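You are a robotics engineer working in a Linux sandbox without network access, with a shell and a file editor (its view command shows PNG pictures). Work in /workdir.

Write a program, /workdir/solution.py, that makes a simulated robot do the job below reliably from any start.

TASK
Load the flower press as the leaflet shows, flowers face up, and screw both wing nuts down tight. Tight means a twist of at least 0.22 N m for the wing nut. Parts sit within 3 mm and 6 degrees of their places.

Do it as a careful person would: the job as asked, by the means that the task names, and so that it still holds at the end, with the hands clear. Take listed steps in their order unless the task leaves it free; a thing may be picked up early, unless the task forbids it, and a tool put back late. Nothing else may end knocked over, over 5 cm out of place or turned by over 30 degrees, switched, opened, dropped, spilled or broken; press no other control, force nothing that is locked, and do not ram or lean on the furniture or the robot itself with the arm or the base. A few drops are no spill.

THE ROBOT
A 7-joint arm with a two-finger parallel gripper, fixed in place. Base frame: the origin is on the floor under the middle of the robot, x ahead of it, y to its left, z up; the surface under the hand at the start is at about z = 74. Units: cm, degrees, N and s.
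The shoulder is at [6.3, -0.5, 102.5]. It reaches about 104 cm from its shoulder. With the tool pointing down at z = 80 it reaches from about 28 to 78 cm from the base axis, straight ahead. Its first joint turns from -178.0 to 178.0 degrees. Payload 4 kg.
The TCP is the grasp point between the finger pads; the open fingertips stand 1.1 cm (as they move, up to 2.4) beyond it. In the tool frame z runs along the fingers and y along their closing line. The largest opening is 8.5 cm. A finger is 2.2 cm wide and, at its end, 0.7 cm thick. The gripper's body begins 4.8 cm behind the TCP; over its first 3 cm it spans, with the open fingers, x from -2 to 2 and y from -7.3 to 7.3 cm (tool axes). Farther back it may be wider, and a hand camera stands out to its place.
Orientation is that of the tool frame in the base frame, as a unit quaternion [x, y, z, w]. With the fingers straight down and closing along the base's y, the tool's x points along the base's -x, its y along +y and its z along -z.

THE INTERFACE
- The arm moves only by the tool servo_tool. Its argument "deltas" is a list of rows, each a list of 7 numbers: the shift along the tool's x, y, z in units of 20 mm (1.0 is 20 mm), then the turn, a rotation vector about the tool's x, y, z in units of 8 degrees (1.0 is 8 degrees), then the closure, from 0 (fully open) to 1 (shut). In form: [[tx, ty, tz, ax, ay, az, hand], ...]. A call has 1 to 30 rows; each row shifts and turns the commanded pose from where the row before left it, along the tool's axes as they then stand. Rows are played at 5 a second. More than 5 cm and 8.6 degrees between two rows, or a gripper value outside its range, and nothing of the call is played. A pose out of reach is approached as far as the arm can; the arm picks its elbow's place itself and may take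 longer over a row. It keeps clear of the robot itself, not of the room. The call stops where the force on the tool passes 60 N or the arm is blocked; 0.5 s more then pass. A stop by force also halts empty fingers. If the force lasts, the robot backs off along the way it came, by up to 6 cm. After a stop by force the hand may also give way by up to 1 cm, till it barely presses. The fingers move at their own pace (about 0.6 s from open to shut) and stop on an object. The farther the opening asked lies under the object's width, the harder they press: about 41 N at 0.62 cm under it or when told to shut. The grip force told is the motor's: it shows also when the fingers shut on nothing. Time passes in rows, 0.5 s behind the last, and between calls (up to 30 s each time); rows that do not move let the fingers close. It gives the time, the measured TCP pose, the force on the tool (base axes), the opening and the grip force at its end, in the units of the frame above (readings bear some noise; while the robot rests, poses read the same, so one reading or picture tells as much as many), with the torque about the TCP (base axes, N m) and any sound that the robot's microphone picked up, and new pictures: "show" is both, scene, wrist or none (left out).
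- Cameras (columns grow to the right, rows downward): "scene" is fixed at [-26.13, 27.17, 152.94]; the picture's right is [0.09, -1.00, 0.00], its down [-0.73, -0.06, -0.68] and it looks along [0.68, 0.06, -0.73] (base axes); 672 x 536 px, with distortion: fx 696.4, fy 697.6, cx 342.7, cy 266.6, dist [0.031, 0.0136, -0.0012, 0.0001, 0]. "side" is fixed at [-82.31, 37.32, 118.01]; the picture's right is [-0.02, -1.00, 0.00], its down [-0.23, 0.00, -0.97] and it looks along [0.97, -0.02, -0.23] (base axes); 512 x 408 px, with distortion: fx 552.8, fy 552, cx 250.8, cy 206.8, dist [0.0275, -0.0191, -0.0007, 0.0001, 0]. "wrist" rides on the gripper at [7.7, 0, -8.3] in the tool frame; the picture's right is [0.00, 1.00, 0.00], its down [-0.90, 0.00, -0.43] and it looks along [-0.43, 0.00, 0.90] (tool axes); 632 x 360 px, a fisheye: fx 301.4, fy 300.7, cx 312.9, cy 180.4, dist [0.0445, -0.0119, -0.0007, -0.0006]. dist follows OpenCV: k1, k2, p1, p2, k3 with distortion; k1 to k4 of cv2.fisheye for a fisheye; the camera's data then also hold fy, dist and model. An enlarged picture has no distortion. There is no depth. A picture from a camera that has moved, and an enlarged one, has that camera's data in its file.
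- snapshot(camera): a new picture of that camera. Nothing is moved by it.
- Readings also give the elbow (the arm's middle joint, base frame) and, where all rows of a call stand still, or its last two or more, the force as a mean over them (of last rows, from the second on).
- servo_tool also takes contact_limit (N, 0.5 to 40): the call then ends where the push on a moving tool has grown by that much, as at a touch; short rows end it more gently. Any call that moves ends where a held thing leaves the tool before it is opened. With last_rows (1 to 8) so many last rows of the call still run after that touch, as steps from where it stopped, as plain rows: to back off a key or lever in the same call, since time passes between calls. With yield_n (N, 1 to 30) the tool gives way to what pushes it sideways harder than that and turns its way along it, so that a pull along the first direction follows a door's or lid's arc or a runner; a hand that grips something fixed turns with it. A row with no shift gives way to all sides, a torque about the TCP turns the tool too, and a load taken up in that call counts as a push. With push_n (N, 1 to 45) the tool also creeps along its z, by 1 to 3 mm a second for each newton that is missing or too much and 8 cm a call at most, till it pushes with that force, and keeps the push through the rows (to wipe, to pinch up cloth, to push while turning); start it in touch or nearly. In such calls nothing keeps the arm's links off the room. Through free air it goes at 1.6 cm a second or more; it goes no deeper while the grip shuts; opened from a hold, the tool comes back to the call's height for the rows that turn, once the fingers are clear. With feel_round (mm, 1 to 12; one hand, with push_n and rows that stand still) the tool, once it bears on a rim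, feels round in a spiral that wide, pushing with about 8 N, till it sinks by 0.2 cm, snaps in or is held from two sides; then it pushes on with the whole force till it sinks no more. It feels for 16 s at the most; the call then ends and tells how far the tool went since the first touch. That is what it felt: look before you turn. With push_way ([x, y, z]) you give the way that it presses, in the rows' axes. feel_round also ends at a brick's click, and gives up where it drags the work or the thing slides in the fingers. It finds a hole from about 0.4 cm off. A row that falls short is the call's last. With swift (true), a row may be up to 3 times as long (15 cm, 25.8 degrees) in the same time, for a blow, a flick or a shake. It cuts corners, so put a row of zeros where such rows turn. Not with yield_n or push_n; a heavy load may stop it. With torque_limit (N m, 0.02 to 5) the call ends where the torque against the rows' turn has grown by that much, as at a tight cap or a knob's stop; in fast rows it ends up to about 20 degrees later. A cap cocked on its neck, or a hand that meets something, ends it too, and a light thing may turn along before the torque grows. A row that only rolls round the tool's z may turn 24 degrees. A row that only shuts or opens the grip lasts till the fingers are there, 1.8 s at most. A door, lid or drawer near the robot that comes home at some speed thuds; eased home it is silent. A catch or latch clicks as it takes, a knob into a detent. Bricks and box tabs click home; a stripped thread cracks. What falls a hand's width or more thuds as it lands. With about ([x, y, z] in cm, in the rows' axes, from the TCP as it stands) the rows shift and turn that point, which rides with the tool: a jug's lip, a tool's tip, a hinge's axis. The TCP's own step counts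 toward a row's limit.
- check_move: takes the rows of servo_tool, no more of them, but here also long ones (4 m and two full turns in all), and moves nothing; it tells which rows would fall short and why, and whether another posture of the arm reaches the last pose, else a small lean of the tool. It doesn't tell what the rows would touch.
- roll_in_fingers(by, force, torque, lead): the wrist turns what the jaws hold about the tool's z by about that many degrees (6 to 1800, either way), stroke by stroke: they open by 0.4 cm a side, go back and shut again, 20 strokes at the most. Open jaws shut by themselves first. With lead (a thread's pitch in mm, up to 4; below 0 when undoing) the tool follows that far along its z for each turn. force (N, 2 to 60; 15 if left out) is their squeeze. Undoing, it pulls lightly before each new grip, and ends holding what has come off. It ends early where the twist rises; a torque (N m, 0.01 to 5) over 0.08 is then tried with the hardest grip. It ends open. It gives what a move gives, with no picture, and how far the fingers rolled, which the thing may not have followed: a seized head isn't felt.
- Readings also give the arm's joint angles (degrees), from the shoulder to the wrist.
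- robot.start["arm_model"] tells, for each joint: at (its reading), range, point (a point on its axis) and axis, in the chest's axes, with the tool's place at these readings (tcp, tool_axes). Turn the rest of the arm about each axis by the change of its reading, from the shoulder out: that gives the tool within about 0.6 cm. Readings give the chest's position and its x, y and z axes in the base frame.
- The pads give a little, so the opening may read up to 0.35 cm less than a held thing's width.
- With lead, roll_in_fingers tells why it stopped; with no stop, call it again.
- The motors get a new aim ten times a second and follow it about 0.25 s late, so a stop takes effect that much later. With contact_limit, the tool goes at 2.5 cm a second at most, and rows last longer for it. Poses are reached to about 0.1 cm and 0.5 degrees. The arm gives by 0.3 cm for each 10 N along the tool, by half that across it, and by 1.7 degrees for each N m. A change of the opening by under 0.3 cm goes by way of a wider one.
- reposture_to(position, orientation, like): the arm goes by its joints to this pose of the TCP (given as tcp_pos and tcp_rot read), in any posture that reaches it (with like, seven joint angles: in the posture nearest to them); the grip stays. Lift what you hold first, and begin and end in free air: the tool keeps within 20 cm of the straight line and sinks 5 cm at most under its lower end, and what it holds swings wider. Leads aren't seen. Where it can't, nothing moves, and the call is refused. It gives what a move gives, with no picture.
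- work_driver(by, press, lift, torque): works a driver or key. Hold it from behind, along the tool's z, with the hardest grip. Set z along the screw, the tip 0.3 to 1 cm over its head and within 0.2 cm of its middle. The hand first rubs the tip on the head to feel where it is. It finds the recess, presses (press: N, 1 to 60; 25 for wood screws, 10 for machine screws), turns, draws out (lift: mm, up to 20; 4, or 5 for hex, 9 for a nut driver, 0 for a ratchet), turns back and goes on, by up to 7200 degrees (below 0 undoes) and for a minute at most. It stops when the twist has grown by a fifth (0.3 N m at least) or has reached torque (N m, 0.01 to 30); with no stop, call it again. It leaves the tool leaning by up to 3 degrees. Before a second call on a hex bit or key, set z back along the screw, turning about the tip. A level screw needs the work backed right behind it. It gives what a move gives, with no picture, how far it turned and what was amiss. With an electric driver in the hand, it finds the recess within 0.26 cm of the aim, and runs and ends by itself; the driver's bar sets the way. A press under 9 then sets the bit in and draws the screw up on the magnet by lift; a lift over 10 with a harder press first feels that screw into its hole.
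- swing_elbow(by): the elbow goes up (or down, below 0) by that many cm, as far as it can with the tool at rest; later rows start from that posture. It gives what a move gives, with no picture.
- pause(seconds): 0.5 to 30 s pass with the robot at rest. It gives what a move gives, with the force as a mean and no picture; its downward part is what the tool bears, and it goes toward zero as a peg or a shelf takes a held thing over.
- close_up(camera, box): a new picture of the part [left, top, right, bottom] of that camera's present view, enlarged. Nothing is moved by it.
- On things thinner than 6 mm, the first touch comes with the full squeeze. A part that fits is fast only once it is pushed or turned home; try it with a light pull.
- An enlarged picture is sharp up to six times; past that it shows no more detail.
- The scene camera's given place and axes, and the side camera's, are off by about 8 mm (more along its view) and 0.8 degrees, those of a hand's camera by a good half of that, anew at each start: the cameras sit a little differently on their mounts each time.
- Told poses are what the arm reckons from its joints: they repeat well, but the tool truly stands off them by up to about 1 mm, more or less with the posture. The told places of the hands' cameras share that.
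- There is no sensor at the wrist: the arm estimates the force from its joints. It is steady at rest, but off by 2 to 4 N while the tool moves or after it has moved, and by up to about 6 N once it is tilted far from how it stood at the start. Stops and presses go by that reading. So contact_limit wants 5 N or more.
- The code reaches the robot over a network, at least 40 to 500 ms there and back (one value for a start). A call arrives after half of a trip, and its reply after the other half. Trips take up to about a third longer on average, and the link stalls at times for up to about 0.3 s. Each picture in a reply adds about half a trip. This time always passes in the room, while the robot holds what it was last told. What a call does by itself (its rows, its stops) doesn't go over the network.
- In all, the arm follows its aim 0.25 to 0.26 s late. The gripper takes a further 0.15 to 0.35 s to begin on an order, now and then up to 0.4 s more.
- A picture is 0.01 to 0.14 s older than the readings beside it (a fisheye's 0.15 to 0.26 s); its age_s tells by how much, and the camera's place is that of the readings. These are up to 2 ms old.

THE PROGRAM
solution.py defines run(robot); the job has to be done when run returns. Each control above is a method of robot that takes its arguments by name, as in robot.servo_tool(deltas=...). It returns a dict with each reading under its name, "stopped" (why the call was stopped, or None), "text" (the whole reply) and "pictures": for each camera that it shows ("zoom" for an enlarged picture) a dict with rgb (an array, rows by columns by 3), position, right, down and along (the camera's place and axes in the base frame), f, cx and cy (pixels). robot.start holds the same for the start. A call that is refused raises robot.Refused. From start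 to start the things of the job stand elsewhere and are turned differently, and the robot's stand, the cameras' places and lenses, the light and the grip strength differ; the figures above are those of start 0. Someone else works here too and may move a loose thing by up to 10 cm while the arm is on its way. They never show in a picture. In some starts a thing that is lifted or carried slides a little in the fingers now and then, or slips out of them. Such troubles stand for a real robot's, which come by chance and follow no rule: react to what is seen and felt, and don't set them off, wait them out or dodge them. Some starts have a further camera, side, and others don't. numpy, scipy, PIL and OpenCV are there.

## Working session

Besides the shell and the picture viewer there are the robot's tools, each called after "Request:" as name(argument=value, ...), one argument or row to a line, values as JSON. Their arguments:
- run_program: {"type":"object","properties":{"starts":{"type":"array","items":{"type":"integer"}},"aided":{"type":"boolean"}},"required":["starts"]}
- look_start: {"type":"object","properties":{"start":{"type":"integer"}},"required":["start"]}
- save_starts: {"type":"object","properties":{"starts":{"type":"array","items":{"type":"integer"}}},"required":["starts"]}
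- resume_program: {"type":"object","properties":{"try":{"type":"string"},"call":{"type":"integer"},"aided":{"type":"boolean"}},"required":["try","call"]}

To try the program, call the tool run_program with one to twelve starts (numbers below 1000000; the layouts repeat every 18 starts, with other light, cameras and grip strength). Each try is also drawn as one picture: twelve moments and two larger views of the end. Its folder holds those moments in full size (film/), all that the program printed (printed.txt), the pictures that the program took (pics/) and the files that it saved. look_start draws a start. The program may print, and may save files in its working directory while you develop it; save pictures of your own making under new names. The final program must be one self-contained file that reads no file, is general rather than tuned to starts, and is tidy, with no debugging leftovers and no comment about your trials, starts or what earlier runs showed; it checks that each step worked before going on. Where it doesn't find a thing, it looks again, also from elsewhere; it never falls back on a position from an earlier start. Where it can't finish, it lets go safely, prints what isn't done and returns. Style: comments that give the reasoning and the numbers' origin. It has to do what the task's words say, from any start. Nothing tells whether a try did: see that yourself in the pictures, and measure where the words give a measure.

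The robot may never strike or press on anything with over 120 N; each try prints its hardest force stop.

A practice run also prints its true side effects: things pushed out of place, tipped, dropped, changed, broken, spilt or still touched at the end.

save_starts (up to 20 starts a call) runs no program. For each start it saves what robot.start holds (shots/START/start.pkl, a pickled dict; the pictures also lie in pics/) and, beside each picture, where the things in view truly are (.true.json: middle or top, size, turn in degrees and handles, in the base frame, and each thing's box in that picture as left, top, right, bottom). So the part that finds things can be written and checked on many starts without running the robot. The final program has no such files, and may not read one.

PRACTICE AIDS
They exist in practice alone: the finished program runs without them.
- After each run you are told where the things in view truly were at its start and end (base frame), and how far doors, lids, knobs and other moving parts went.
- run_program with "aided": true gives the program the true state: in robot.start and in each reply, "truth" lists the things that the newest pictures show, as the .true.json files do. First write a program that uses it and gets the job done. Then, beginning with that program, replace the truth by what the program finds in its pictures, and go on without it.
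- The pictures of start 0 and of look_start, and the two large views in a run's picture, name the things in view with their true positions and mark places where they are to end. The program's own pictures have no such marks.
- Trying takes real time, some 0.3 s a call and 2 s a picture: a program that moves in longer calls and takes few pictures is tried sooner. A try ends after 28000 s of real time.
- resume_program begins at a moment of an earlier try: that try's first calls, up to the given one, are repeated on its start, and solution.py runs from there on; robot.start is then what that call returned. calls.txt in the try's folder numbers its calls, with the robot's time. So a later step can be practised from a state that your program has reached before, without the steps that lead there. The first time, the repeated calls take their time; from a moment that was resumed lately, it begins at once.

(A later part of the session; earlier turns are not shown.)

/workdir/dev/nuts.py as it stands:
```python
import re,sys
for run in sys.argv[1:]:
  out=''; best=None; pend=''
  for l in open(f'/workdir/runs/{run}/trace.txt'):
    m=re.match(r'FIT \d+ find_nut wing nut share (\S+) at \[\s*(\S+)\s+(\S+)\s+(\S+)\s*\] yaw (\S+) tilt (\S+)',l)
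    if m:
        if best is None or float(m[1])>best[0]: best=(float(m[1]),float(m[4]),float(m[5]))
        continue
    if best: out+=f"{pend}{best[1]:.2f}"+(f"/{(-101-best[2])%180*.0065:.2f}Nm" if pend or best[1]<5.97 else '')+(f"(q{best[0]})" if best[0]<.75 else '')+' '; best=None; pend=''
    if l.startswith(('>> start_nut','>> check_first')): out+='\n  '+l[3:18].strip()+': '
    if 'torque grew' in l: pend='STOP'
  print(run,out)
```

View /workdir/tmp/m.png

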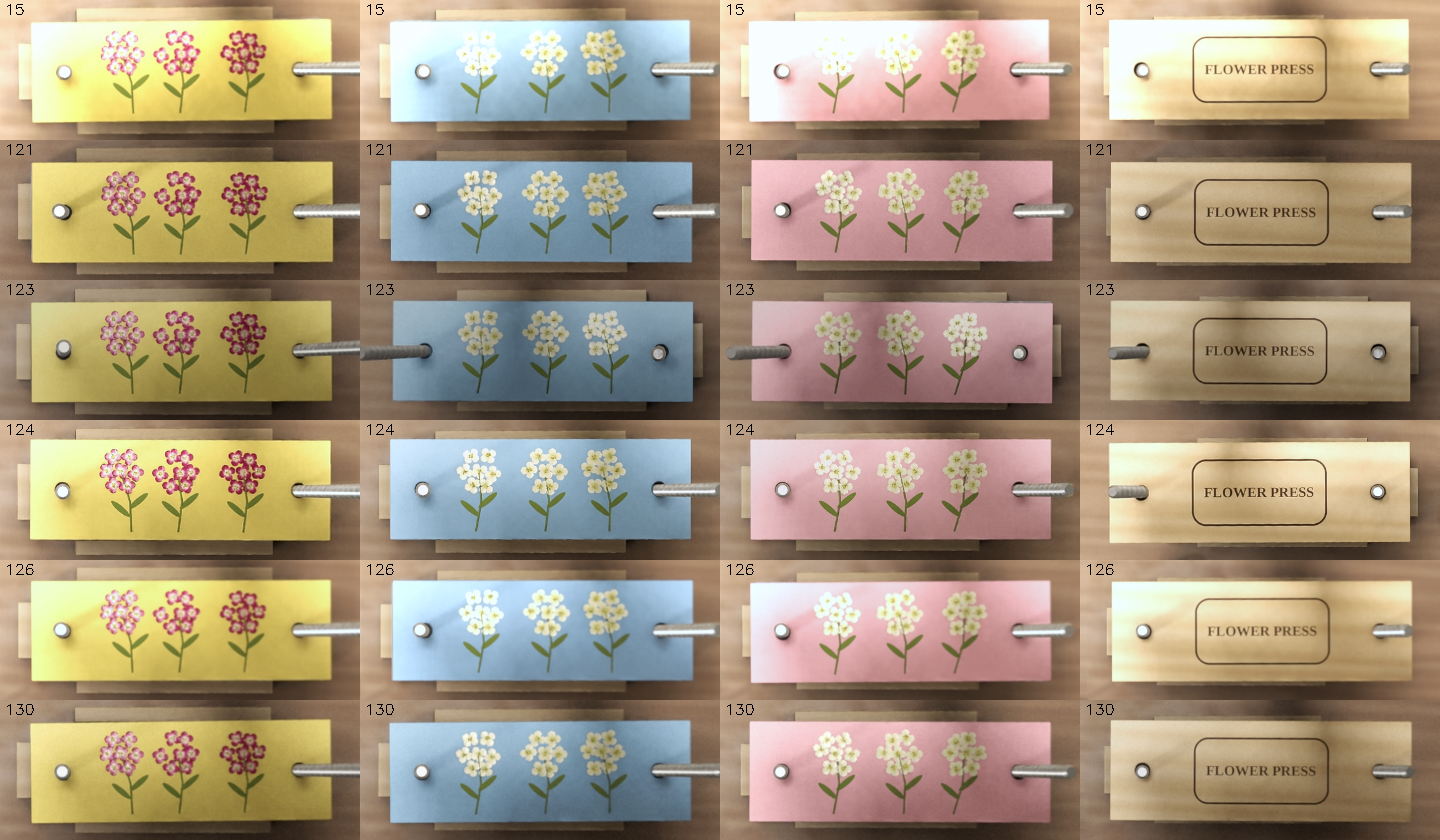

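```bash
cd /workdir && cat src/a_geometry.py src/f_planning.py
```

```text
"""Loads the flower press as its leaflet shows and screws both wing nuts down tight.

A fixed camera gives the board's rough place. The hand camera then surveys the board, is calibrated on the
plates and the fingertips, and finds each part by fitting its edges. Each part is taken with a grasp that keeps
the hand clear, found anew in the hand, threaded on the studs and checked on its seat. A part that lies badly
is set down upright and taken again; one that has slipped or been moved is looked for. The nuts are turned half
a turn at a time till the torque stops the wrist. Lengths are in cm, angles in degrees, forces in N.
"""
import contextlib
import functools
import itertools

import cv2
import numpy as np
from scipy.ndimage import maximum_filter1d
from scipy.optimize import least_squares, linear_sum_assignment
from scipy.spatial.transform import Rotation

EX, EY, EZ = np.eye(3)


# ---------------------------------------------------------------- poses (4 x 4 matrices, cm and degrees)

def pose(rotation=np.eye(3), place=(0, 0, 0)):
    matrix = np.eye(4)
    matrix[:3, :3], matrix[:3, 3] = rotation, place
    return matrix


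def shift(x=0.0, y=0.0, z=0.0):
    return pose(place=(x, y, z))


def turn(axis, degrees):
    return pose(Rotation.from_rotvec(np.radians(degrees) * np.asarray(axis, float)).as_matrix())


def inverse(matrix):
    return np.linalg.inv(matrix)


def apply(matrix, points):
    return np.asarray(points, float) @ matrix[:3, :3].T + matrix[:3, 3]


def unit(vectors):
    return vectors / np.maximum(np.linalg.norm(vectors, axis=-1, keepdims=True), 1e-9)


def wrap(degrees, period=360):
    return (degrees + period / 2) % period - period / 2


def heading(vector):
    return np.degrees(np.arctan2(vector[1], vector[0]))


def angle_between(a, b):
    return np.degrees(np.arccos(np.clip(unit(a) @ unit(b), -1, 1)))


def tilt_of(matrix):
    return angle_between(matrix[:3, 2], EZ)


def distance(a, b):
    return np.linalg.norm(a[:3, 3] - b[:3, 3])


def level(place, degrees=0.0):
    """An upright frame at the place, its x along the given heading."""
    return shift(*place) @ turn(EZ, degrees)


def levelled(at):
    """A fitted pose, set level if it is so within the fit's noise."""
    return at if tilt_of(at) > 2 else level(at[:3, 3], heading(at[:3, 0]))


def pointing_down(place, degrees):
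    """The tool with its fingers straight down and its x (the camera's side) along the given heading."""
    return level(place, degrees) @ turn(EX, 180)


def least_turn(a, b):
    """The smallest turn that takes the direction a to the direction b."""
    return turn(unit(np.cross(a, b)), angle_between(a, b))


# ---------------------------------------------------------------- shapes made of convex prisms

def circle(radius, centre=(0, 0), corners=36):
    angles = np.arange(corners) * 2 * np.pi / corners
    return np.column_stack([np.cos(angles), np.sin(angles)]) * radius + centre


def rectangle(x0, x1, y0, y1):
    return np.array([[x0, y0], [x1, y0], [x1, y1], [x0, y1]], float)


def raised(outline, z):
    return np.column_stack([outline, np.full(len(outline), z)])


class Prism:
    """A convex outline (anticlockwise) drawn out from z = low to z = high, then set at a pose."""

    def __init__(self, outline, low, high, at=np.eye(4)):
        outline = np.asarray(outline, float)
        self.plan, self.at = (outline, low, high), at
        side = np.roll(outline, -1, axis=0) - outline
        normals = np.vstack([raised(unit(side[:, ::-1] * [1, -1]), 0), -EZ, EZ])
        self.low, self.high = apply(at, raised(outline, low)), apply(at, raised(outline, high))
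        self.corners = np.vstack([self.low, self.high])
        self.normals = normals @ at[:3, :3].T
        self.offsets = (self.corners @ self.normals.T).max(axis=0)

    def placed(self, at):
        return Prism(*self.plan, at @ self.at)

    def skin(self, spacing):
        """Points all over the surface, about so far apart."""
        def steps(a, b):
            return np.linspace(a, b, int(np.linalg.norm(b - a, axis=-1).max() / spacing) + 2)

        rings = [0 * self.low + self.low.mean(axis=0), self.low, self.high, 0 * self.high + self.high.mean(axis=0)]
        return np.vstack([steps(p, q)[1:] for a, b in zip(rings, rings[1:]) for ring in steps(a, b)[1:]
                          for p, q in zip(ring, np.roll(ring, 1, axis=0))])

    def edges(self):
        """Each edge as its two ends and the normals of the two faces that meet there."""
        count = len(self.low)
        for i in range(count):
            j = (i + 1) % count
            yield self.low[i], self.low[j], self.normals[i], self.normals[-2]
            yield self.high[i], self.high[j], self.normals[i], self.normals[-1]
            yield self.low[j], self.high[j], self.normals[i], self.normals[j]

    def crossing(self, points, eye):
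        """Where the lines from the points (0) to the eye (1) enter and leave; they miss if enter > leave."""
        rate = (eye - points) @ self.normals.T
        at = (self.offsets - points @ self.normals.T) / np.where(np.abs(rate) < 1e-9, 1e-9, rate)
        return np.where(rate < 0, at, -np.inf).max(axis=1), np.where(rate >= 0, at, np.inf).min(axis=1)

    def hides(self, points, eye):
        enter, leave = self.crossing(points, eye)
        return (enter < leave) & (leave > 1e-3) & (enter < 1)


def box(x0, x1, y0, y1, z0, z1, at=np.eye(4)):
    return Prism(rectangle(x0, x1, y0, y1), z0, z1, at)


class Shape:
    """What a part looks like: its solids, the rims on its flat faces, and points along all their edges.

    A rim is (centre x, z, radius, +1 or -1 for the way its face looks). use(point) picks the solids' edges
    that show reliably.
    """

    def __init__(self, solids, rims, spacing, use=None):
        self.solids = solids
        samples = []
        for index, solid in enumerate(solids):
            for a, b, first, second in solid.edges():
                count = max(1, round(np.linalg.norm(b - a) / spacing))
                for point in a + np.outer((np.arange(count) + 0.5) / count, b - a):
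                    if use is None or use(point):
                        samples.append([*point, *unit(b - a), *first, *second, index])
        for x, z, radius, way in rims:
            for c, s in circle(1, corners=24):
                samples.append([x + radius * c, radius * s, z, -s, c, 0, *way * EZ, *way * EZ, 0])
        samples = np.array(samples)
        self.points, self.tangents, self.first, self.second = np.split(samples[:, :12], 4, axis=1)
        self.owner = samples[:, 12]
        # The facets of a round wall meet at 10 degrees and make no line; a rim has the same face twice.
        meet = (self.first * self.second).sum(axis=1)
        self.sharp = (meet < 0.5) | (meet > 0.9999)
        self.corners = np.vstack([solid.corners for solid in solids])
        self.middle = (self.corners.min(axis=0) + self.corners.max(axis=0)) / 2
        self.radius = np.linalg.norm(self.corners - self.middle, axis=1).max()

    def seen_from(self, eye):
        """The indices of the edge points that are in sight."""
        sight = eye - self.points
        first, second = (sight * self.first).sum(axis=1) > 0, (sight * self.second).sum(axis=1) > 0
        index = np.flatnonzero((first != second) | (first & second & self.sharp))
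        for number, solid in enumerate(self.solids):
            index = index[(self.owner[index] == number) | ~solid.hides(self.points[index], eye)]
        return index


# ---------------------------------------------------------------- keeping clear, and choosing a grasp

class Part:
    def __init__(self, name, at, face_down=False):
        self.name, self.at, self.shape, self.face_down = name, at, SHAPES[name], face_down

    @property
    def middle(self):
        return apply(self.at, self.shape.middle)

    @property
    def solids(self):
        return [solid.placed(self.at) for solid in self.shape.solids]


@functools.lru_cache(maxsize=None)
def hand_points(*gaps):
    """Points on the fingers' ends (close together) and on the rest of the hand, at each of these openings."""
    return (np.vstack([solid.skin(0.25) for gap in gaps for solid in finger_solids(gap)]),
            np.vstack([solid.skin(1.0) for solid in hand_solids(max(gaps)) + hand_solids(min(gaps))[:2]]))


class Ground:
    """How high things stand over each millimetre of the board and of the table round it."""
    CELL, HALF = 0.1, 50

    def __init__(self, board, solids):
        self.to_board, self.maps = inverse(board), {}
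        self.heights = np.full((round(2 * self.HALF / self.CELL) + 1,) * 2, -BOARD_THICK, np.float32)
        for solid in solids:
            solid = solid.placed(self.to_board)
            (left, right), (top, bottom) = self.cells(np.array([solid.corners.min(axis=0), solid.corners.max(axis=0)]))
            columns, rows = np.meshgrid(np.arange(left, right + 1), np.arange(top, bottom + 1))
            feet = raised(np.column_stack([columns.ravel(), rows.ravel()]) * self.CELL - self.HALF, 0)
            enter, leave = solid.crossing(feet, feet + EZ)
            self.heights[rows, columns] = np.maximum(self.heights[rows, columns],
                                                     np.where(enter < leave, leave, -np.inf).reshape(rows.shape))

    def cells(self, points):
        return np.clip(np.rint((points[:, :2] + self.HALF) / self.CELL).astype(int), 0, len(self.heights) - 1).T

    def lifts(self, at, points, berth):
        """How far each point, set at this pose, must rise to be over all that stands within berth cm of it."""
        if berth not in self.maps:
            size = 2 * round(berth / self.CELL) + 1
            self.maps[berth] = cv2.dilate(self.heights, cv2.getStructuringElement(cv2.MORPH_ELLIPSE, (size, size)))
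        points = apply(self.to_board @ at, points)
        columns, rows = self.cells(points)
        return self.maps[berth][rows, columns] - points[:, 2]

    def lift(self, at, points, berth):
        return float(self.lifts(at, points, berth).max())

    def hand_lift(self, tool, *gaps):
        """The fingers' ends may come within 1 mm of things; the rest of the hand, less well known, within 4."""
        fingers, rest = hand_points(*gaps)
        return max(self.lift(tool, fingers, 0.1), self.lift(tool, rest, 0.4) + 0.4)


class Hold:
    """A part in the hand: its pose in the tool frame, its width there, and the opening that frees it."""

    def __init__(self, part, tool, width, opening):
        self.name, self.shape, self.face_down = part.name, part.shape, part.face_down
        self.at, self.width, self.opening = inverse(tool) @ part.at, width, opening

    def tool(self, at):
        """The tool's pose that puts the part at this one."""
        return at @ inverse(self.at)

    def lift(self, ground, at):
        return ground.hand_lift(self.tool(at), self.width, self.opening)

    def resting(self, lean):
        """The part's attitude when it is set upright but for so many degrees, by which the hand leans less."""
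        return turn(unit(np.cross(self.at[2, :3], -EZ)), lean)

    def lean_left(self):
        """The least tilt at which the part gets near a flat surface before the hand does; None if it would topple.

        A nut falls back on its foot from 45 degrees, and a ring from 67; the limits leave 20 degrees of that.
        """
        fingers, rest = hand_points(self.width, self.opening)
        for lean in range(0, 25 if self.name == "wing nut" else 49, 8):
            tool, foot = self.tool(self.resting(lean)), apply(self.resting(lean), self.shape.corners)[:, 2].min()
            lowest = min(apply(tool, fingers)[:, 2].min(), apply(tool, rest)[:, 2].min() - 0.9)
            if lowest > foot - self.drop and angle_between(tool[:3, 2], -EZ) < 56:
                return lean
        return None

    @property
    def drop(self):
        """From how high the part may be let go: a nut must not bounce over."""
        return 0.3 if self.name == "wing nut" else 0.7


def jaws(part):
    """The ways to take a part, in its frame.

    Each is (closing direction, width, where the pads bear: that line's middle and half its height, how far the
    fingertips should pass that middle, a cost).
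    """
    name, up = part.name, part.at[2, :3]
    if name == "wing nut":
        ways = [(EY, 2 * HUB_RADIUS, 0.4 * EZ, 0.4, 0.25, 0), (EX, WING_SPAN, 1.35 * EZ, 0.24, 0.8, 0.9)]
        if abs(up[2]) < 0.3 and 0.1 < abs(up[0]) < 0.45:
            # On its side, with one wing raised, it is taken on the level; the lower wing's edge has to be passed.
            ways.append((unit(np.cross(up, EZ)), np.abs(up[:2]) @ (WING_THICK, WING_SPAN),
                         1.35 * EZ - (abs(up[0]) * WING_SPAN - WING_THICK) / 2 * up, 0.24, 0.3, 0.9))
        return ways
    half = THICKNESS[name] / 2
    if name in PLATES:
        # Taking it off its middle, or askew, brings a far plate within reach. Askew, it is narrower between the
        # pads, and its lower edge is the one that the fingertips have to pass.
        closings = {skew: apply(turn(EX, skew), EY) for skew in range(-28, 29, 4)}
        places = (0, -1.6, 1.6, -3.2, 3.2, -4.8, 4.8, -6.4, 6.4)
        ways = [(way, np.abs(way) @ (0, 5, 2 * half),
                 apply(shift(x, 0, half) @ turn(EX, skew), -2.5 * abs(way[2]) * EZ),
                 half, half + 0.4, abs(x) / 6 + abs(skew) / 8) for x in places for skew, way in closings.items()]
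        # One that stands on a long edge is pinched at the other.
        return ways + [(EZ, 2 * half, np.array([x, 2.5 * np.sign(up[1]), half]), 0, 1.2, abs(x) / 6 + 1)
                       for x in places if abs(up[1]) > 0.75]
    ways = [(apply(turn(EZ, angle), EX), 2 * RING_RADIUS, half * EZ, half, 0.3 if name == "buffer" else 0.35, 0)
            for angle in range(0, 180, 15)]
    return ways + [(EZ, 2 * half, half * EZ, 0, 0.55, 1.5)]


def attitudes(part, closing):
    """Tool axes that close along this direction of the part: square to the part, and leaning in steps."""
    for y in (part.at[:3, :3] @ closing, -part.at[:3, :3] @ closing):
        if abs(y[2]) < 0.65:
            down, square = (unit(way - (way @ y) * y) for way in (-EZ, -part.at[:3, 2]))
            for z in [square] + [apply(turn(y, lean), down) for lean in range(-56, 57, 7)]:
                if z @ down > 0.4:
                    yield pose(np.column_stack([np.cross(y, z), y, z]))


def pad_places(name, line, axis, depth):
    """Where the middle of the gripped line may lie on the pads, as (cost, way off their middle, way from their end).

    line and the part's axis are given in the tool's axes.
    """
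    depths = np.arange(depth, 0.17 if name == "washer" else -0.2, -0.05)
    for aside, deep in itertools.product((0, -0.35, 0.35, -0.7, 0.7, -0.85, 0.85, -0.95, 0.95), depths):
        # How well the pads cover the line: a point of it counts in full from 3 mm inside their edge.
        cover = np.clip(np.minimum(deep - line[:, 2], 1.1 - np.abs(line[:, 0] + aside)) / 0.3, 0, 1).mean()
        if cover > 0.15:
            yield 2 * (1 - cover) + abs(aside) + depth - deep, aside, deep
    # The pads' ends ride up on a washer that lies flat, but their corners catch it if they lean by 35 degrees
    # or more. With the camera uppermost it is then in full view.
    if name == "washer" and 0.55 < axis[0] < 0.7:
        yield 5.3 - 6 * axis[0], 0.06 * axis[0] - 1.1, -0.06 * axis[2]


def choose_grasp(part, arm, ground, next_step):
    """The best Hold on the part that the arm reaches and that keeps the hand clear, with the tool's pose; or None.

    next_step(hold) tells what it costs to go on from that hold; it is never below 0.
    """
    options = []
    for closing, width, middle, half, depth, cost in jaws(part):
        for attitude in attitudes(part, closing):
            tool = shift(*apply(part.at, middle)) @ attitude
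            if arm.reaches(tool @ shift(z=-2)):
                cost_here = (cost + (angle_between(tool[:3, 2], -EZ) / 45) ** 2 + (arm.roll(tool) / 300) ** 2
                             + angle_between(tool[:3, 2], -part.at[:3, 2]) / 200
                             + angle_between(tool[:3, 0], arm.tool[:3, 0]) / 1000)
                options.append((cost_here, tool, width, np.outer(np.linspace(-half, half, 5), part.at[:3, 2]), depth))
    best, best_cost = None, np.inf
    for cost, centred, width, line, depth in sorted(options, key=lambda option: option[0]):
        if cost >= best_cost:
            break
        places = pad_places(part.name, line @ centred[:3, :3], part.at[:3, 2] @ centred[:3, :3], depth)
        shifts = [(extra + (spare < 1) / 2, aside, deep, spare)
                  for extra, aside, deep in places for spare in (1.1, 0.6)]
        room = {}  # how deep the fingers can go at each place and opening, as far as is known
        for extra, aside, deep, spare in sorted(shifts):
            if cost + extra >= best_cost:
                break
            if deep > room.get((aside, spare), np.inf):
                continue
            tool, gaps = centred @ shift(-aside, 0, deep - fingertip(width)), (width, width + spare)
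            lift = ground.hand_lift(tool, *gaps)
            if lift > -0.02:
                room[aside, spare] = deep - lift
                continue
            if arm.reaches(tool) and ground.hand_lift(tool @ shift(z=-3), *gaps) < 0:
                extra += 0.4 * (ground.hand_lift(tool, width + spare + 1) > 0)  # room behind the fingers is better
                # The fingertips are rounded, so a shallow grip uses up the room that is left under them.
                tool = tool @ shift(z=float(np.clip(0.3 - deep, 0, 0.15)))
                hold = Hold(part, tool, *gaps)
                if hold.at[2, 2] > 0 and part.name in ("buffer", "washer"):  # either face of a ring may be its top
                    part_flipped = shift(z=THICKNESS[part.name]) @ turn(EX, 180)
                    hold.at = hold.at @ part_flipped
                total = cost + extra + next_step(hold)
                if total < best_cost:
                    best, best_cost = (hold, tool), total
            break
    return best


def push_starts(part, skin, way, arm):
    """Poses of the shut fingers, 3 mm behind the part and low over what it lies on, to push it this way."""
    fingers, foot, across = hand_points(SHUT)[0], np.append(part.middle[:2], skin[:, 2].min()), np.cross(EZ, way)
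    asides = [aside for aside in (0, 0.4, -0.4, 0.8, -0.8, 1.4, -1.4) if abs(aside) < np.ptp(skin @ across) / 2]
    # A flat side of the fingers pushes more surely than a corner, and upright ones more than leaning ones.
    for lean, spin in itertools.product((0, 15, -15, 30, -30), sorted(range(0, 360, 30), key=lambda a: a % 90 > 0)):
        tool = pointing_down((0, 0, 0), heading(way) + spin) @ turn(EY, lean)
        points = apply(tool, fingers)
        nose = points[points[:, 2] < points[:, 2].min() + 0.01].mean(axis=0)
        tool, points = shift(*foot - nose + 0.05 * EZ) @ tool, points - nose + foot
        front = (points[points[:, 2] < skin[:, 2].max()] @ way).max()
        for aside in asides if arm.reaches(tool) else []:
            rear = (skin[np.abs((skin - foot) @ across - aside) < 1.3] @ way).min()
            yield shift(*aside * across + (rear - front - 0.3) * way) @ tool


def choose_push(part, arm, ground):
    """The push that gives a part the most room, as the tool's pose at its start and its shift; or None."""
    skin, itself = np.vstack([solid.skin(0.3) for solid in part.solids]), Ground(inverse(ground.to_board), part.solids)
    foot = np.append(part.middle[:2], skin[:, 2].min())
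    core = part.middle + 0.85 * (skin - part.middle)  # it may brush along what it lies against
    funnel = foot + np.vstack([raised(circle(radius, corners=24), max(0, radius - 3)) for radius in range(2, 10)])
    pushes = []
    for way, length in itertools.product(raised(circle(1, corners=24), 0) @ ground.to_board[:3, :3], (2, 4, 6)):
        x, y, _ = apply(ground.to_board, foot + length * way)
        lifts = [ground.lift(shift(*done * way), core, 0) for done in np.arange(0, length, 0.3)]
        if abs(x) < 30 and y > -18 and max(lifts) < max(lifts[0], 0) + 0.15:  # it stays well on the board
            pushes.append((ground.lifts(shift(*length * way), funnel, 0).clip(0).mean(), way, length))
    for _, way, length in sorted(pushes, key=lambda push: push[0]):
        for start in push_starts(part, skin, way, arm):
            line = (shift(*done * way) @ start for done in range(length + 1))
            if all(ground.hand_lift(tool, SHUT) < 0 and arm.reaches(tool) and arm.reaches(shift(z=4) @ tool)
                   for tool in line) and itself.hand_lift(start, SHUT) < 0:
                return start, length * way
    return None
```

```bash
cd /workdir && for s in 121 124 126 130; do echo == $s; grep -E '^>> (fit_next|try_again|note_fallen|shove|turn_over|lay_down|check_seated|take)|^PRINT|^!!' runs/060_start$s/trace.txt | grep -B3 -A6 "Trying" | cut -c1-110 | head -40; done; python3 dev/nuts.py 060_start126 2>&1 | tail -8; grep -il "crack\|thud" runs/060*/trace.txt; grep -h -i -o "sound[^]]*" runs/060*/trace.txt | sort | uniq -c
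```

```text
== 121
>> take cpu 98
!! thread_on: the arm stopped short (stopped in row 18: the held thing left the tool; the commanded pose is no
!! fit_next: the arm stopped short (stopped in row 18: the held thing left the tool; the commanded pose is now
PRINT Trying again: the arm stopped short (stopped in row 18: the held thing left the tool; the commanded pose
>> try_again 1 cpu 101
>> check_seated felt pad 0 1 cpu 101
!! check_seated: the felt pad does not lie on its seat
>> note_fallen felt pad cpu 102
>> fit_next cpu 121
>> take cpu 121
== 124
>> take cpu 104
!! thread_on: the arm stopped short (stopped in row 8: the held thing left the tool; the commanded pose is now
!! fit_next: the arm stopped short (stopped in row 8: the held thing left the tool; the commanded pose is now 
PRINT Trying again: the arm stopped short (stopped in row 8: the held thing left the tool; the commanded pose 
>> try_again 1 cpu 107
>> check_seated lid 0 1 cpu 107
!! check_seated: the lid does not lie on its seat
>> note_fallen lid cpu 108
>> fit_next cpu 125
>> take cpu 125
== 126
>> take cpu 92
!! thread_on: the pink card has slipped from the fingers
!! fit_next: the pink card has slipped from the fingers
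PRINT Trying again: the pink card has slipped from the fingers.
>> try_again 1 cpu 95
>> check_seated pink card 0 1 cpu 95
!! check_seated: the pink card does not lie on its seat
>> note_fallen pink card cpu 96
>> fit_next cpu 113
>> take cpu 113
== 130
>> take cpu 77
!! thread_on: the arm stopped short (stopped in row 12: the held thing left the tool; the commanded pose is no
!! fit_next: the arm stopped short (stopped in row 12: the held thing left the tool; the commanded pose is now
PRINT Trying again: the arm stopped short (stopped in row 12: the held thing left the tool; the commanded pose
>> try_again 1 cpu 81
>> check_seated felt pad 0 1 cpu 81
!! check_seated: the felt pad does not lie on its seat
>> note_fallen felt pad cpu 83
>> fit_next cpu 111
>> take cpu 111
--
>> take cpu 135
!! thread_on: the arm stopped short (stopped in row 8: the held thing left the tool; the commanded pose is now
!! fit_next: the arm stopped short (stopped in row 8: the held thing left the tool; the commanded pose is now 
PRINT Trying again: the arm stopped short (stopped in row 8: the held thing left the tool; the commanded pose 
>> try_again 1 cpu 136
>> check_seated buffer -5.9 1 cpu 136
!! check_seated: the buffer does not lie on its seat
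!! inspect: no buffer where one seemed to be
>> fit_next cpu 140
>> take cpu 140
--
>> take cpu 142
!! thread_on: the arm stopped short (stopped in row 7: the held thing left the tool; the commanded pose is now
!! fit_next: the arm stopped short (stopped in row 7: the held thing left the tool; the commanded pose is now 
PRINT Trying again: the arm stopped short (stopped in row 7: the held thing left the tool; the commanded pose 
>> try_again 1 cpu 143
>> check_seated buffer 5.9 1 cpu 143
!! check_seated: the buffer does not lie on its seat
!! inspect: no buffer where one seemed to be
>> fit_next cpu 147
>> take cpu 147
060_start126 
  start_nut -5.9: 6.29 6.24 6.19 6.13 6.09 6.05 5.99 5.94/0.49Nm 5.89/0.49Nm 5.84/0.49Nm 5.80/0.49Nm 5.77/0.34Nm STOP5.79/0.47Nm STOP5.81/0.55Nm 
  start_nut 5.9 c: 6.58 
  start_nut 5.9 c: 6.61 
  start_nut 5.9 c: 6.59 
  start_nut 5.9 c: STOP6.60/1.10Nm 
  start_nut 5.9 c: 6.30 6.24 6.18 6.17 6.08 6.03 6.01 5.99 5.93/0.57Nm 5.86/0.57Nm 5.79/0.57Nm 5.79/0.43Nm STOP5.78/0.68Nm STOP5.81/0.76Nm 
  check_first_nut: 5.76/0.55Nm STOP5.82/0.62Nm 
```

```bash
cd /workdir && n=$(grep -n ">> start_nut 5.9" runs/060_start126/trace.txt | head -1 | cut -d: -f1); sed -n "$((n-22)),$((n+95))p" runs/060_start126/trace.txt | cut -c1-215; for r in runs/060*; do echo $r $(grep -c ">> start_nut" $r/trace.txt) $(grep -c ">> slide_down" $r/trace.txt); done
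```

```text
   #472 look r=2.8526332610638296
FIT 176 find_again wing nut share 0.23 at [  7.787 -20.894  -0.773] yaw -179.25 tilt 10.10 moved [ 0.476 -0.231 -0.644] [-8.1  6.   0.2]
FIT 177 find_again wing nut share 0.82 at [  7.396 -20.909  -0.033] yaw -178.90 tilt 0.23 moved [-0.158  0.079  0.306] [0.2 0.1 0.1]
   #473 t1065.8 follow n=11 {'contact_limit': 7} p[36.66, 15.68, 77.8] F[-0.5, 0.1, 0.2] T[-0.08, -0.15, 0.03] gap 2.45 0.0 j[-85, 124, 78, 77, 33]  ['mean force: [-0.34, 0.21, 0.3]']
   #474 t1067.3 settle n=3  p[36.68, 15.56, 77.63] F[-0.5, 1.2, 1.1] T[-0.27, -0.13, -0.02] gap 2.45 0.2 j[-85, 124, 79, 77, 34]  ['mean force: [-0.34, 1.18, 1.08]']
   #475 t1068.9 settle n=3  p[36.66, 15.67, 77.63] F[0.0, 1.1, 1.7] T[-0.26, 0.04, -0.02] gap 2.45 0.2 j[-85, 124, 79, 77, 34]  ['mean force: [0.12, 1.05, 1.54]']
   #476 t1070.4 settle n=3  p[36.67, 15.68, 77.6] F[0.0, 0.3, 3.0] T[-0.04, -0.03, 0.04] gap 2.45 0.4 j[-85, 124, 79, 78, 33]  ['mean force: [-0.18, 0.46, 2.94]']
   #477 t1071.9 settle n=3  p[36.68, 15.63, 77.59] F[-0.4, 0.3, 4.5] T[-0.15, -0.13, -0.02] gap 2.45 0.5 j[-86, 124, 79, 77, 33]  ['mean force: [-0.17, 0.75, 4.43]']
   #478 t1073.4 grip n=1  p[36.75, 15.67, 77.64] F[-0.8, 1.5, 3.9] T[-0.05, -0.23, -0.1] gap 1.33 40.1 j[-86, 124, 79, 77, 34]  ['mean force: [-0.31, 1.06, 4.31]']
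   #479 t1075.4 follow n=5  p[36.65, 15.53, 79.06] F[-0.5, 0.7, -1.1] T[-0.18, 0.01, 0.01] gap 1.33 39.4 j[-87, 123, 76, 78, 34]  ['mean force: [-0.52, 0.8, -1.02]']
>> thread_on 5.9 cpu 142
   #480 t1080.0 follow n=17  p[51.27, 31.86, 85.75] F[-2.3, -0.5, 0.2] T[0.16, -0.32, -0.1] gap 1.33 39.9 j[-91, 77, 76, 95, 110]  ['mean force: [-2.59, -0.66, 0.34]']
   #481 look r=3.4
FIT 178 look_in_hand wing nut share 0.68 at [6.361 1.155 7.757] yaw -124.10 tilt 3.20 moved [ 0.294  0.13  -0.32 ] [0.6 3.1 0.1]
FIT 179 look_in_hand wing nut share 0.61 at [6.318 1.078 7.812] yaw -124.13 tilt 3.00 moved [ 0.914  0.237 -1.045] [ 1.  21.3 -0.1]
FIT 180 look_in_hand wing nut share 0.67 at [6.301 1.043 7.89 ] yaw -124.01 tilt 2.05 moved [ 0.985  0.244 -1.059] [ 0.9 13.7  0.1]
FIT 181 look_in_hand wing nut share 0.68 at [6.364 1.159 7.753] yaw -124.10 tilt 3.26 moved [ 0.201  0.112 -0.225] [0.6 3.2 0.1]
FIT 182 sight_stud other share 0.84 at [ 5.971  0.177 -0.019] yaw 0.02 tilt 0.00 moved [-0.001  0.009  0.   ] [0. 0. 0.]
   #482 t1083.5 follow n=5  p[50.5, 31.39, 84.99] F[-0.3, 0.9, 0.9] T[-0.29, -0.14, 0.0] gap 1.33 39.9 j[-91, 77, 74, 95, 110]  ['mean force: [-0.44, 1.01, 0.97]']
   #483 t1085.1 settle n=3  p[50.51, 31.51, 84.88] F[-0.4, 1.4, 1.1] T[-0.28, -0.11, -0.17] gap 1.33 40.0 j[-91, 76, 74, 95, 111]  ['mean force: [-0.55, 1.46, 1.16]']
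   #484 t1086.6 settle n=3  p[50.41, 31.38, 84.91] F[0.8, 1.8, 1.5] T[-0.36, 0.13, 0.05] gap 1.33 39.7 j[-91, 77, 74, 95, 110]  ['mean force: [0.96, 1.92, 1.75]']
   #485 t1088.2 settle n=3  p[50.48, 31.42, 84.9] F[-0.4, 1.9, 0.9] T[-0.29, -0.01, -0.1] gap 1.33 40.2 j[-91, 77, 74, 95, 110]  ['mean force: [0.15, 1.81, 1.26]']
>> start_nut 5.9 cpu 144
   #486 t1090.8 follow n=8 {'contact_limit': 5} p[50.47, 31.44, 84.46] F[-1.1, 0.8, 1.9] T[-0.19, -0.14, 0.11] gap 1.33 40.1 j[-91, 77, 74, 94, 110]  ['mean force: [-0.84, 0.95, 2.1]']
   #487 t1097.8 follow n=30 {'torque_limit': 0.4, 'push_n': 5} p[50.79, 31.46, 84.29] F[-2.8, -1.0, 6.2] T[-0.16, -0.25, 0.11] gap 1.33 39.4 j[-42, 80, 38, 64, -107]  
   #488 t1101.2 follow n=12 {'torque_limit': 0.4, 'push_n': 5} p[50.67, 31.35, 84.26] F[2.1, 2.9, 2.7] T[-0.38, 0.24, -0.06] gap 1.33 39.7 j[-23, 78, 20, 62, -164]  ['mean force: [1.77, 2.78, 3.64]']
   #489 look r=3
FIT 183 find_nut wing nut share 0.79 at [6.14  0.001 6.58 ] yaw -68.61 tilt 1.84 moved [-0.097 -0.204  0.299] [ 0.5 -1.8  0.2]
   #490 t1109.2 follow n=30 {'torque_limit': 0.4} p[50.21, 31.68, 84.31] F[1.1, 1.5, 6.3] T[-0.4, 0.23, -0.19] gap 1.33 39.6 j[-72, 81, 60, 76, 44]  
   #491 t1112.5 follow n=12 {'torque_limit': 0.4} p[50.41, 31.4, 84.31] F[0.4, 2.3, 6.5] T[-0.34, 0.01, 0.13] gap 1.33 39.8 j[-82, 78, 68, 87, 112]  ['mean force: [-0.01, 2.18, 6.51]']
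   #492 t1114.8 follow n=7  p[50.32, 31.43, 85.97] F[0.6, 1.0, -1.3] T[-0.18, 0.22, -0.05] gap 1.33 39.9 j[-83, 76, 66, 88, 113]  ['mean force: [0.45, 0.99, -1.57]']
   #493 t1117.3 follow n=6  p[51.04, 31.5, 86.12] F[-0.3, 0.4, 0.6] T[-0.26, -0.11, -0.14] gap 1.33 40.0 j[-82, 75, 66, 89, 114]  ['mean force: [-0.14, 0.24, 0.74]']
   #494 look r=3.4
FIT 184 look_in_hand wing nut share 0.74 at [6.396 0.671 8.087] yaw -124.75 tilt 0.73 moved [ 0.054 -0.013 -0.065] [-0.1  0.5 -0.1]
FIT 185 look_in_hand wing nut share 0.66 at [6.833 1.246 7.419] yaw -123.21 tilt 55.85 moved [ 0.214 -0.016 -0.243] [1.9 4.  0.7]
FIT 186 look_in_hand wing nut share 0.73 at [6.398 0.673 8.085] yaw -124.72 tilt 0.78 moved [ 0.32   0.036 -0.205] [-0.1 12.6 -0. ]
FIT 187 look_in_hand wing nut share 0.72 at [6.407 0.686 8.067] yaw -124.74 tilt 0.95 moved [-0.125 -0.045  0.214] [-0.1  0.7 -0. ]
FIT 188 look_in_hand wing nut share 0.74 at [6.415 0.699 8.05 ] yaw -124.75 tilt 1.12 moved [-0.672 -0.145  0.672] [ -0.1 -11.1  -0.1]
FIT 189 sight_stud other share 0.86 at [ 5.959  0.168 -0.019] yaw 0.02 tilt 0.00 moved [-0.015  0.002  0.   ] [0. 0. 0.]
   #495 t1120.9 follow n=5  p[50.44, 31.46, 85.0] F[-0.9, 1.3, 1.6] T[-0.43, -0.1, -0.17] gap 1.33 39.7 j[-82, 76, 66, 88, 114]  ['mean force: [-0.74, 1.53, 1.44]']
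>> start_nut 5.9 cpu 145
   #496 t1123.5 follow n=8 {'contact_limit': 5} p[50.41, 31.51, 84.55] F[-1.6, 1.0, 0.5] T[-0.21, -0.21, -0.09] gap 1.33 39.7 j[-82, 76, 67, 89, 113]  ['mean force: [-1.53, 1.09, 0.69]']
   #497 t1130.5 follow n=30 {'torque_limit': 0.4, 'push_n': 5} p[50.68, 31.37, 84.28] F[-1.4, -0.2, 3.3] T[-0.29, 0.03, -0.14] gap 1.33 40.4 j[-27, 82, 27, 58, -100]  
   #498 t1133.8 follow n=12 {'torque_limit': 0.4, 'push_n': 5} p[50.53, 31.37, 84.28] F[-2.4, 1.2, 4.9] T[-0.28, -0.31, -0.03] gap 1.33 40.0 j[-8, 78, 9, 61, -156]  ['mean force: [-2.03, 1.28, 4.99]']
   #499 look r=3
FIT 190 find_nut wing nut share 0.80 at [ 6.094 -0.1    6.609] yaw -68.55 tilt 2.72 moved [-0.054 -0.194  0.228] [ 0.8 -2.6  0.2]
   #500 t1141.9 follow n=30 {'torque_limit': 0.4} p[50.4, 31.75, 84.31] F[-0.4, 1.4, 7.6] T[-0.55, 0.07, -0.09] gap 1.33 40.1 j[-65, 80, 52, 72, 55]  
   #501 t1145.0 follow n=11 {'torque_limit': 0.4} p[50.37, 31.51, 84.3] F[-0.3, 1.3, 5.7] T[-0.51, -0.01, -0.09] gap 1.33 40.4 j[-75, 76, 61, 83, 115]  ['mean force: [0.02, 1.07, 5.49]']
   #502 t1147.4 follow n=7  p[50.35, 31.55, 85.98] F[-0.6, 2.0, -1.6] T[-0.44, -0.06, -0.11] gap 1.33 39.3 j[-76, 75, 60, 85, 116]  ['mean force: [-0.46, 2.12, -1.74]']
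   #503 t1149.8 follow n=6  p[51.02, 31.58, 86.2] F[-1.0, 1.3, -0.4] T[-0.26, -0.14, 0.02] gap 1.33 39.7 j[-76, 74, 60, 85, 117]  ['mean force: [-1.11, 1.39, -0.38]']
   #504 look r=3.4
FIT 191 look_in_hand wing nut share 0.75 at [6.309 0.656 8.201] yaw -124.89 tilt 0.18 moved [ 0.006 -0.034  0.011] [0.1 0.2 0. ]
FIT 192 look_in_hand wing nut share 0.65 at [6.634 1.087 7.725] yaw -123.47 tilt 58.16 moved [-0.014 -0.059  0.028] [1.5 1.9 0.6]
FIT 193 look_in_hand wing nut share 0.76 at [6.294 0.633 8.232] yaw -124.89 tilt 0.17 moved [ 0.296  0.018 -0.312] [ 0.2 11.9 -0. ]
FIT 194 look_in_hand wing nut share 0.75 at [6.309 0.656 8.201] yaw -124.89 tilt 0.18 moved [ 0.006 -0.034  0.011] [0.1 0.2 0. ]
FIT 195 look_in_hand wing nut share 0.71 at [6.365 0.751 8.075] yaw -124.91 tilt 1.55 moved [-0.8   -0.173  0.937] [  0.  -10.4   0. ]
FIT 196 look_in_hand wing nut share 0.70 at [6.399 0.799 8.03 ] yaw -125.02 tilt 4.45 moved [-0.645 -0.144  0.544] [  0.1 -19.5  -0.1]
FIT 197 sight_stud other share 0.83 at [ 5.955  0.171 -0.019] yaw 0.02 tilt 0.00 moved [-0.     0.005  0.   ] [0. 0. 0.]
   #505 t1153.5 follow n=5  p[50.53, 31.45, 84.98] F[-0.3, 1.8, 0.3] T[-0.22, -0.13, -0.09] gap 1.33 39.6 j[-76, 76, 61, 84, 116]  ['mean force: [-0.39, 2.13, 0.36]']
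   #506 t1155.0 settle n=3  p[50.55, 31.44, 84.89] F[-1.6, 2.1, 0.4] T[-0.28, -0.22, 0.0] gap 1.33 40.1 j[-75, 76, 61, 83, 116]  ['mean force: [-1.23, 1.74, 0.52]']
   #507 t1156.5 settle n=3  p[50.55, 31.45, 84.87] F[-1.9, 2.2, 0.6] T[-0.46, -0.21, 0.07] gap 1.33 39.6 j[-75, 76, 61, 84, 116]  ['mean force: [-1.98, 1.94, 0.67]']
   #508 t1158.3 settle n=3  p[50.56, 31.49, 84.9] F[-0.9, 2.9, 1.0] T[-0.46, -0.1, -0.07] gap 1.33 39.9 j[-75, 75, 61, 84, 116]  ['mean force: [-1.19, 2.87, 1.02]']
   #509 t1159.8 settle n=3  p[50.56, 31.47, 84.91] F[0.0, 2.7, 2.3] T[-0.55, 0.03, -0.01] gap 1.33 39.7 j[-75, 76, 61, 83, 116]  ['mean force: [0.17, 2.78, 2.4]']
   #510 t1161.4 settle n=3  p[50.56, 31.48, 84.9] F[0.2, 2.8, 1.2] T[-0.55, 0.08, -0.14] gap 1.33 39.6 j[-75, 76, 60, 84, 116]  ['mean force: [0.2, 2.7, 1.26]']
>> start_nut 5.9 cpu 147
   #511 t1163.9 follow n=8 {'contact_limit': 5} p[50.58, 31.5, 84.43] F[0.8, 3.3, 2.1] T[-0.55, 0.11, 0.01] gap 1.33 39.7 j[-75, 76, 61, 83, 116]  ['mean force: [0.92, 3.6, 2.03]']
   #512 t1170.9 follow n=30 {'torque_limit': 0.4, 'push_n': 5} p[50.62, 31.52, 84.26] F[-1.2, 0.5, 4.4] T[-0.28, 0.05, 0.07] gap 1.33 39.9 j[-15, 81, 18, 57, -94]  
   #513 t1174.3 follow n=12 {'torque_limit': 0.4, 'push_n': 5} p[50.67, 31.53, 84.25] F[-0.6, 0.8, 4.9] T[-0.19, -0.04, 0.0] gap 1.33 39.6 j[3, 77, -1, 61, -150]  ['mean force: [-0.66, 0.88, 4.84]']
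   #514 look r=3
FIT 198 find_nut wing nut share 0.85 at [6.038 0.064 6.592] yaw -69.20 tilt 2.73 moved [-0.058 -0.226  0.311] [ 0.2 -2.7  0.2]
   #515 t1177.5 follow n=30 {'torque_limit': 0.4} p[50.55, 31.63, 84.04] F[-1.7, 1.7, -0.5] T[-0.23, -0.14, -0.38] gap 1.23 39.7 j[-3, 78, 6, 60, -124] stopped in row 6: the torque grew by the amount asked; the comm
   #516 t1179.8 follow n=7  p[50.53, 31.69, 85.99] F[0.0, 1.4, 0.6] T[-0.18, 0.16, -0.03] gap 1.23 40.4 j[-3, 77, 6, 62, -123]  ['mean force: [0.0, 1.53, 0.51]']
   #517 t1187.4 follow n=30  p[50.85, 31.6, 85.89] F[-1.1, -0.3, 0.4] T[0.01, -0.11, -0.08] gap 1.23 40.2 j[-58, 75, 46, 75, 73]  
   #518 t1190.5 follow n=11  p[50.97, 31.64, 86.19] F[1.3, 1.3, -1.2] T[-0.18, 0.19, -0.02] gap 1.23 40.0 j[-68, 74, 53, 81, 121]  ['mean force: [1.15, 1.09, -1.49]']
   #519 look r=3.4
FIT 199 look_in_hand wing nut share 0.40 at [6.055 0.436 8.572] yaw -125.43 tilt 2.63 moved [-0.245 -0.044  0.346] [-1.4 -2.  -0.6]
FIT 200 sight_stud other share 0.84 at [ 5.896  0.108 -0.019] yaw 0.02 tilt 0.00 moved [-0.002 -0.003  0.   ] [0. 0. 0.]
   #520 t1194.1 follow n=5  p[50.23, 31.48, 84.96] F[-0.9, 1.9, 0.6] T[-0.29, -0.05, 0.04] gap 1.23 40.0 j[-67, 74, 53, 81, 120]  ['mean force: [-0.58, 1.61, 0.28]']
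   #521 t1195.7 settle n=3  p[50.22, 31.58, 84.85] F[-1.3, 0.1, 0.5] T[-0.08, -0.22, 0.05] gap 1.23 39.9 j[-66, 74, 53, 81, 120]  ['mean force: [-1.25, 0.52, 0.49]']
   #522 t1197.2 settle n=3  p[50.22, 31.58, 84.85] F[-1.0, 0.1, 0.9] T[-0.13, -0.15, 0.01] gap 1.23 40.2 j[-66, 74, 53, 81, 120]  ['mean force: [-0.89, 0.2, 0.85]']
   #523 t1198.8 settle n=3  p[50.33, 31.51, 84.94] F[-0.4, 0.7, 0.3] T[-0.12, -0.12, -0.1] gap 1.23 40.1 j[-66, 74, 53, 81, 120]  ['mean force: [-0.34, 0.93, 0.24]']
   #524 t1200.3 settle n=3  p[50.23, 31.5, 84.91] F[-0.5, 0.5, 0.0] T[-0.16, -0.06, 0.04] gap 1.23 39.2 j[-66, 74, 53, 81, 120]  ['mean force: [-0.48, 0.64, -0.04]']
   #525 t1201.9 settle n=3  p[50.21, 31.6, 84.9] F[-0.3, 1.0, -0.1] T[-0.26, -0.01, -0.08] gap 1.23 39.6 j[-66, 73, 53, 82, 120]  ['mean force: [-0.23, 0.94, -0.13]']
   #526 t1203.4 settle n=3  p[50.32, 31.5, 84.9] F[-1.0, 1.7, -0.1] T[-0.26, -0.24, -0.05] gap 1.23 39.6 j[-66, 74, 53, 81, 120]  ['mean force: [-1.06, 1.57, -0.09]']
>> start_nut 5.9 cpu 149
   #527 t1206.0 follow n=8 {'contact_limit': 5} p[50.27, 31.51, 84.46] F[0.1, 2.0, 0.8] T[-0.35, 0.02, 0.05] gap 1.19 39.9 j[-66, 74, 54, 81, 120]  ['mean force: [-0.02, 1.8, 0.87]']
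   #528 t1213.0 follow n=30 {'torque_limit': 0.4, 'push_n': 5} p[50.73, 31.35, 84.25] F[0.2, -0.6, 4.5] T[-0.24, 0.03, 0.0] gap 1.19 40.4 j[-3, 84, 9, 52, -87]  
   #529 t1216.3 follow n=12 {'torque_limit': 0.4, 'push_n': 5} p[50.45, 31.34, 84.26] F[-1.7, 1.8, 5.6] T[-0.23, -0.08, -0.04] gap 1.19 40.1 j[16, 78, -8, 61, -143]  ['mean force: [-1.75, 1.78, 5.01]']
   #530 look r=3
FIT 201 find_nut wing nut share 0.56 at [ 6.14  -0.212  6.634] yaw -107.11 tilt 2.68 moved [-0.087 -0.202  0.253] [ 2.4 -1.1  2.8]
FIT 202 find_nut wing nut share 0.86 at [ 6.145 -0.181  6.602] yaw -90.80 tilt 2.90 moved [-0.001 -0.099  0.121] [ 2.8 -0.8  1.5]
   #531 t1224.3 follow n=30 {'torque_limit': 0.4} p[50.27, 31.71, 84.26] F[0.0, -0.1, 6.6] T[-0.13, 0.06, 0.05] gap 1.19 39.6 j[-50, 78, 38, 67, 66]  
   #532 t1227.5 follow n=11 {'torque_limit': 0.4} p[50.34, 31.5, 84.24] F[-1.9, 1.1, 7.3] T[-0.26, -0.51, 0.1] gap 1.19 39.7 j[-62, 74, 50, 78, 121]  ['mean force: [-1.63, 1.24, 7.24]']
   #533 t1229.9 follow n=7  p[50.19, 31.5, 85.84] F[0.7, 1.0, 0.1] T[-0.21, 0.15, -0.05] gap 1.19 40.0 j[-62, 73, 49, 80, 122]  ['mean force: [0.05, 0.74, -0.04]']
   #534 t1232.3 follow n=6  p[50.93, 31.63, 86.17] F[-1.2, 1.0, -1.2] T[-0.15, -0.13, -0.16] gap 1.19 39.5 j[-62, 71, 49, 81, 124]  ['mean force: [-1.5, 1.21, -1.05]']
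   #535 look r=3.4
FIT 203 look_in_hand wing nut share 0.90 at [6.129 0.358 8.542] yaw -146.49 tilt 2.83 moved [-0.239 -0.059  0.329] [ 2.6 -0.9  4.6]
FIT 204 sight_stud other share 0.88 at [ 5.913  0.135 -0.019] yaw 0.02 tilt 0.00 moved [-0.011  0.007  0.   ] [0. 0. 0.]
   #536 t1235.2 follow n=5  p[50.53, 31.64, 84.59] F[-1.3, 1.9, 0.3] T[-0.36, -0.17, 0.06] gap 1.19 40.2 j[-62, 76, 50, 75, 121]  ['mean force: [-1.11, 1.81, 0.5]']
>> start_nut 5.9 cpu 150
   #537 t1237.8 follow n=8 {'contact_limit': 5} p[50.53, 31.6, 84.16] F[-0.4, 1.0, -0.2] T[-0.49, -0.11, 0.05] gap 1.19 40.1 j[-62, 77, 50, 75, 121]  ['mean force: [-0.38, 1.15, 0.1]']
   #538 t1244.7 follow n=30 {'torque_limit': 0.4, 'push_n': 5} p[50.42, 31.7, 83.97] F[-2.7, 0.1, 4.6] T[-0.42, -0.04, 0.02] gap 1.23 40.0 j[1, 82, 3, 54, -82]  
   #539 t1248.1 follow n=12 {'torque_limit': 0.4, 'push_n': 5} p[50.55, 31.66, 83.94] F[-3.3, -0.2, 4.9] T[-0.19, -0.1, 0.08] gap 1.23 39.8 j[19, 79, -14, 60, -139]  ['mean force: [-3.36, -0.26, 4.76]']
   #540 look r=3
FIT 205 find_nut wing nut share 0.64 at [5.813 0.146 6.297] yaw -118.81 tilt 2.59 moved [-0.111 -0.14   0.216] [-0.7 -2.5  2.2]
FIT 206 find_nut wing nut share 0.82 at [5.833 0.163 6.302] yaw -89.76 tilt 0.52 moved [-0.039 -0.065  0.121] [-0.5 -0.1  1.2]
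   #541 t1251.3 grip n=1  p[50.55, 31.66, 83.94] F[-1.6, 1.4, -1.0] T[-0.36, -0.19, -0.11] gap 2.45 0.0 j[19, 79, -14, 60, -139]  ['mean force: [-1.63, 1.34, -0.72]']
>> tighten 5.9 cpu 150
   #542 t1252.9 grip n=1  p[50.54, 31.66, 83.95] F[-1.5, 1.3, -1.1] T[-0.34, -0.21, -0.01] gap 4.51 0.1 j[19, 79, -14, 60, -139]  ['mean force: [-1.47, 1.41, -1.1]']
   #543 t1256.0 roll_by n=8  p[50.5, 31.68, 83.7] F[0.5, 0.5, 0.1] T[-0.14, 0.03, -0.09] gap 4.51 0.1 j[-57, 77, 50, 74, -24]  
   #544 t1257.5 settle n=3  p[50.52, 31.56, 83.99] F[-0.1, 1.9, 1.4] T[-0.3, 0.01, 0.03] gap 4.51 0.0 j[-58, 79, 50, 71, -25]  ['mean force: [-0.33, 1.86, 1.03]']
   #545 t1259.1 settle n=3  p[50.56, 31.61, 84.05] F[-1.2, 1.6, 0.0] T[-0.42, -0.1, -0.1] gap 4.51 0.1 j[-58, 80, 50, 70, -25]  ['mean force: [-1.22, 1.55, 0.07]']
   #546 t1260.7 settle n=3  p[50.47, 31.55, 84.13] F[0.6, 0.7, 0.2] T[-0.23, 0.04, 0.04] gap 4.51 0.1 j[-58, 80, 50, 70, -25]  ['mean force: [0.11, 1.31, -0.14]']
   #547 t1262.4 grip n=1  p[50.47, 31.54, 84.12] F[0.5, 0.3, 0.2] T[-0.13, 0.05, 0.03] gap 1.33 39.6 j[-58, 80, 50, 70, -25]  ['mean force: [0.48, 0.45, 0.13]']
   #548 t1264.5 roll_by n=5 {'torque_limit': 0.4} p[50.48, 31.59, 84.09] F[-0.5, 2.4, 0.6] T[-0.33, -0.01, 0.13] gap 1.33 39.9 j[11, 82, -10, 56, -83]  
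   #549 t1266.2 grip n=1  p[50.48, 31.54, 84.08] F[0.0, 2.5, -0.1] T[-0.6, -0.01, -0.1] gap 4.58 0.0 j[11, 82, -10, 56, -83]  ['mean force: [-0.53, 3.3, 0.38]']
   #550 look r=3
FIT 207 find_nut wing nut share 0.93 at [5.815 0.032 6.238] yaw 170.54 tilt 0.94 moved [-0.005 -0.04   0.035] [ 0.2  0.9 -0.6]
runs/060_start120 2 12
runs/060_start121 2 12
runs/060_start122 2 13
runs/060_start123 2 14
runs/060_start124 2 12
runs/060_start125 2 12
runs/060_start126 6 15
runs/060_start127 2 12
runs/060_start128 2 12
runs/060_start129 2 16
runs/060_start130 2 12
runs/060_start15 2 15
```

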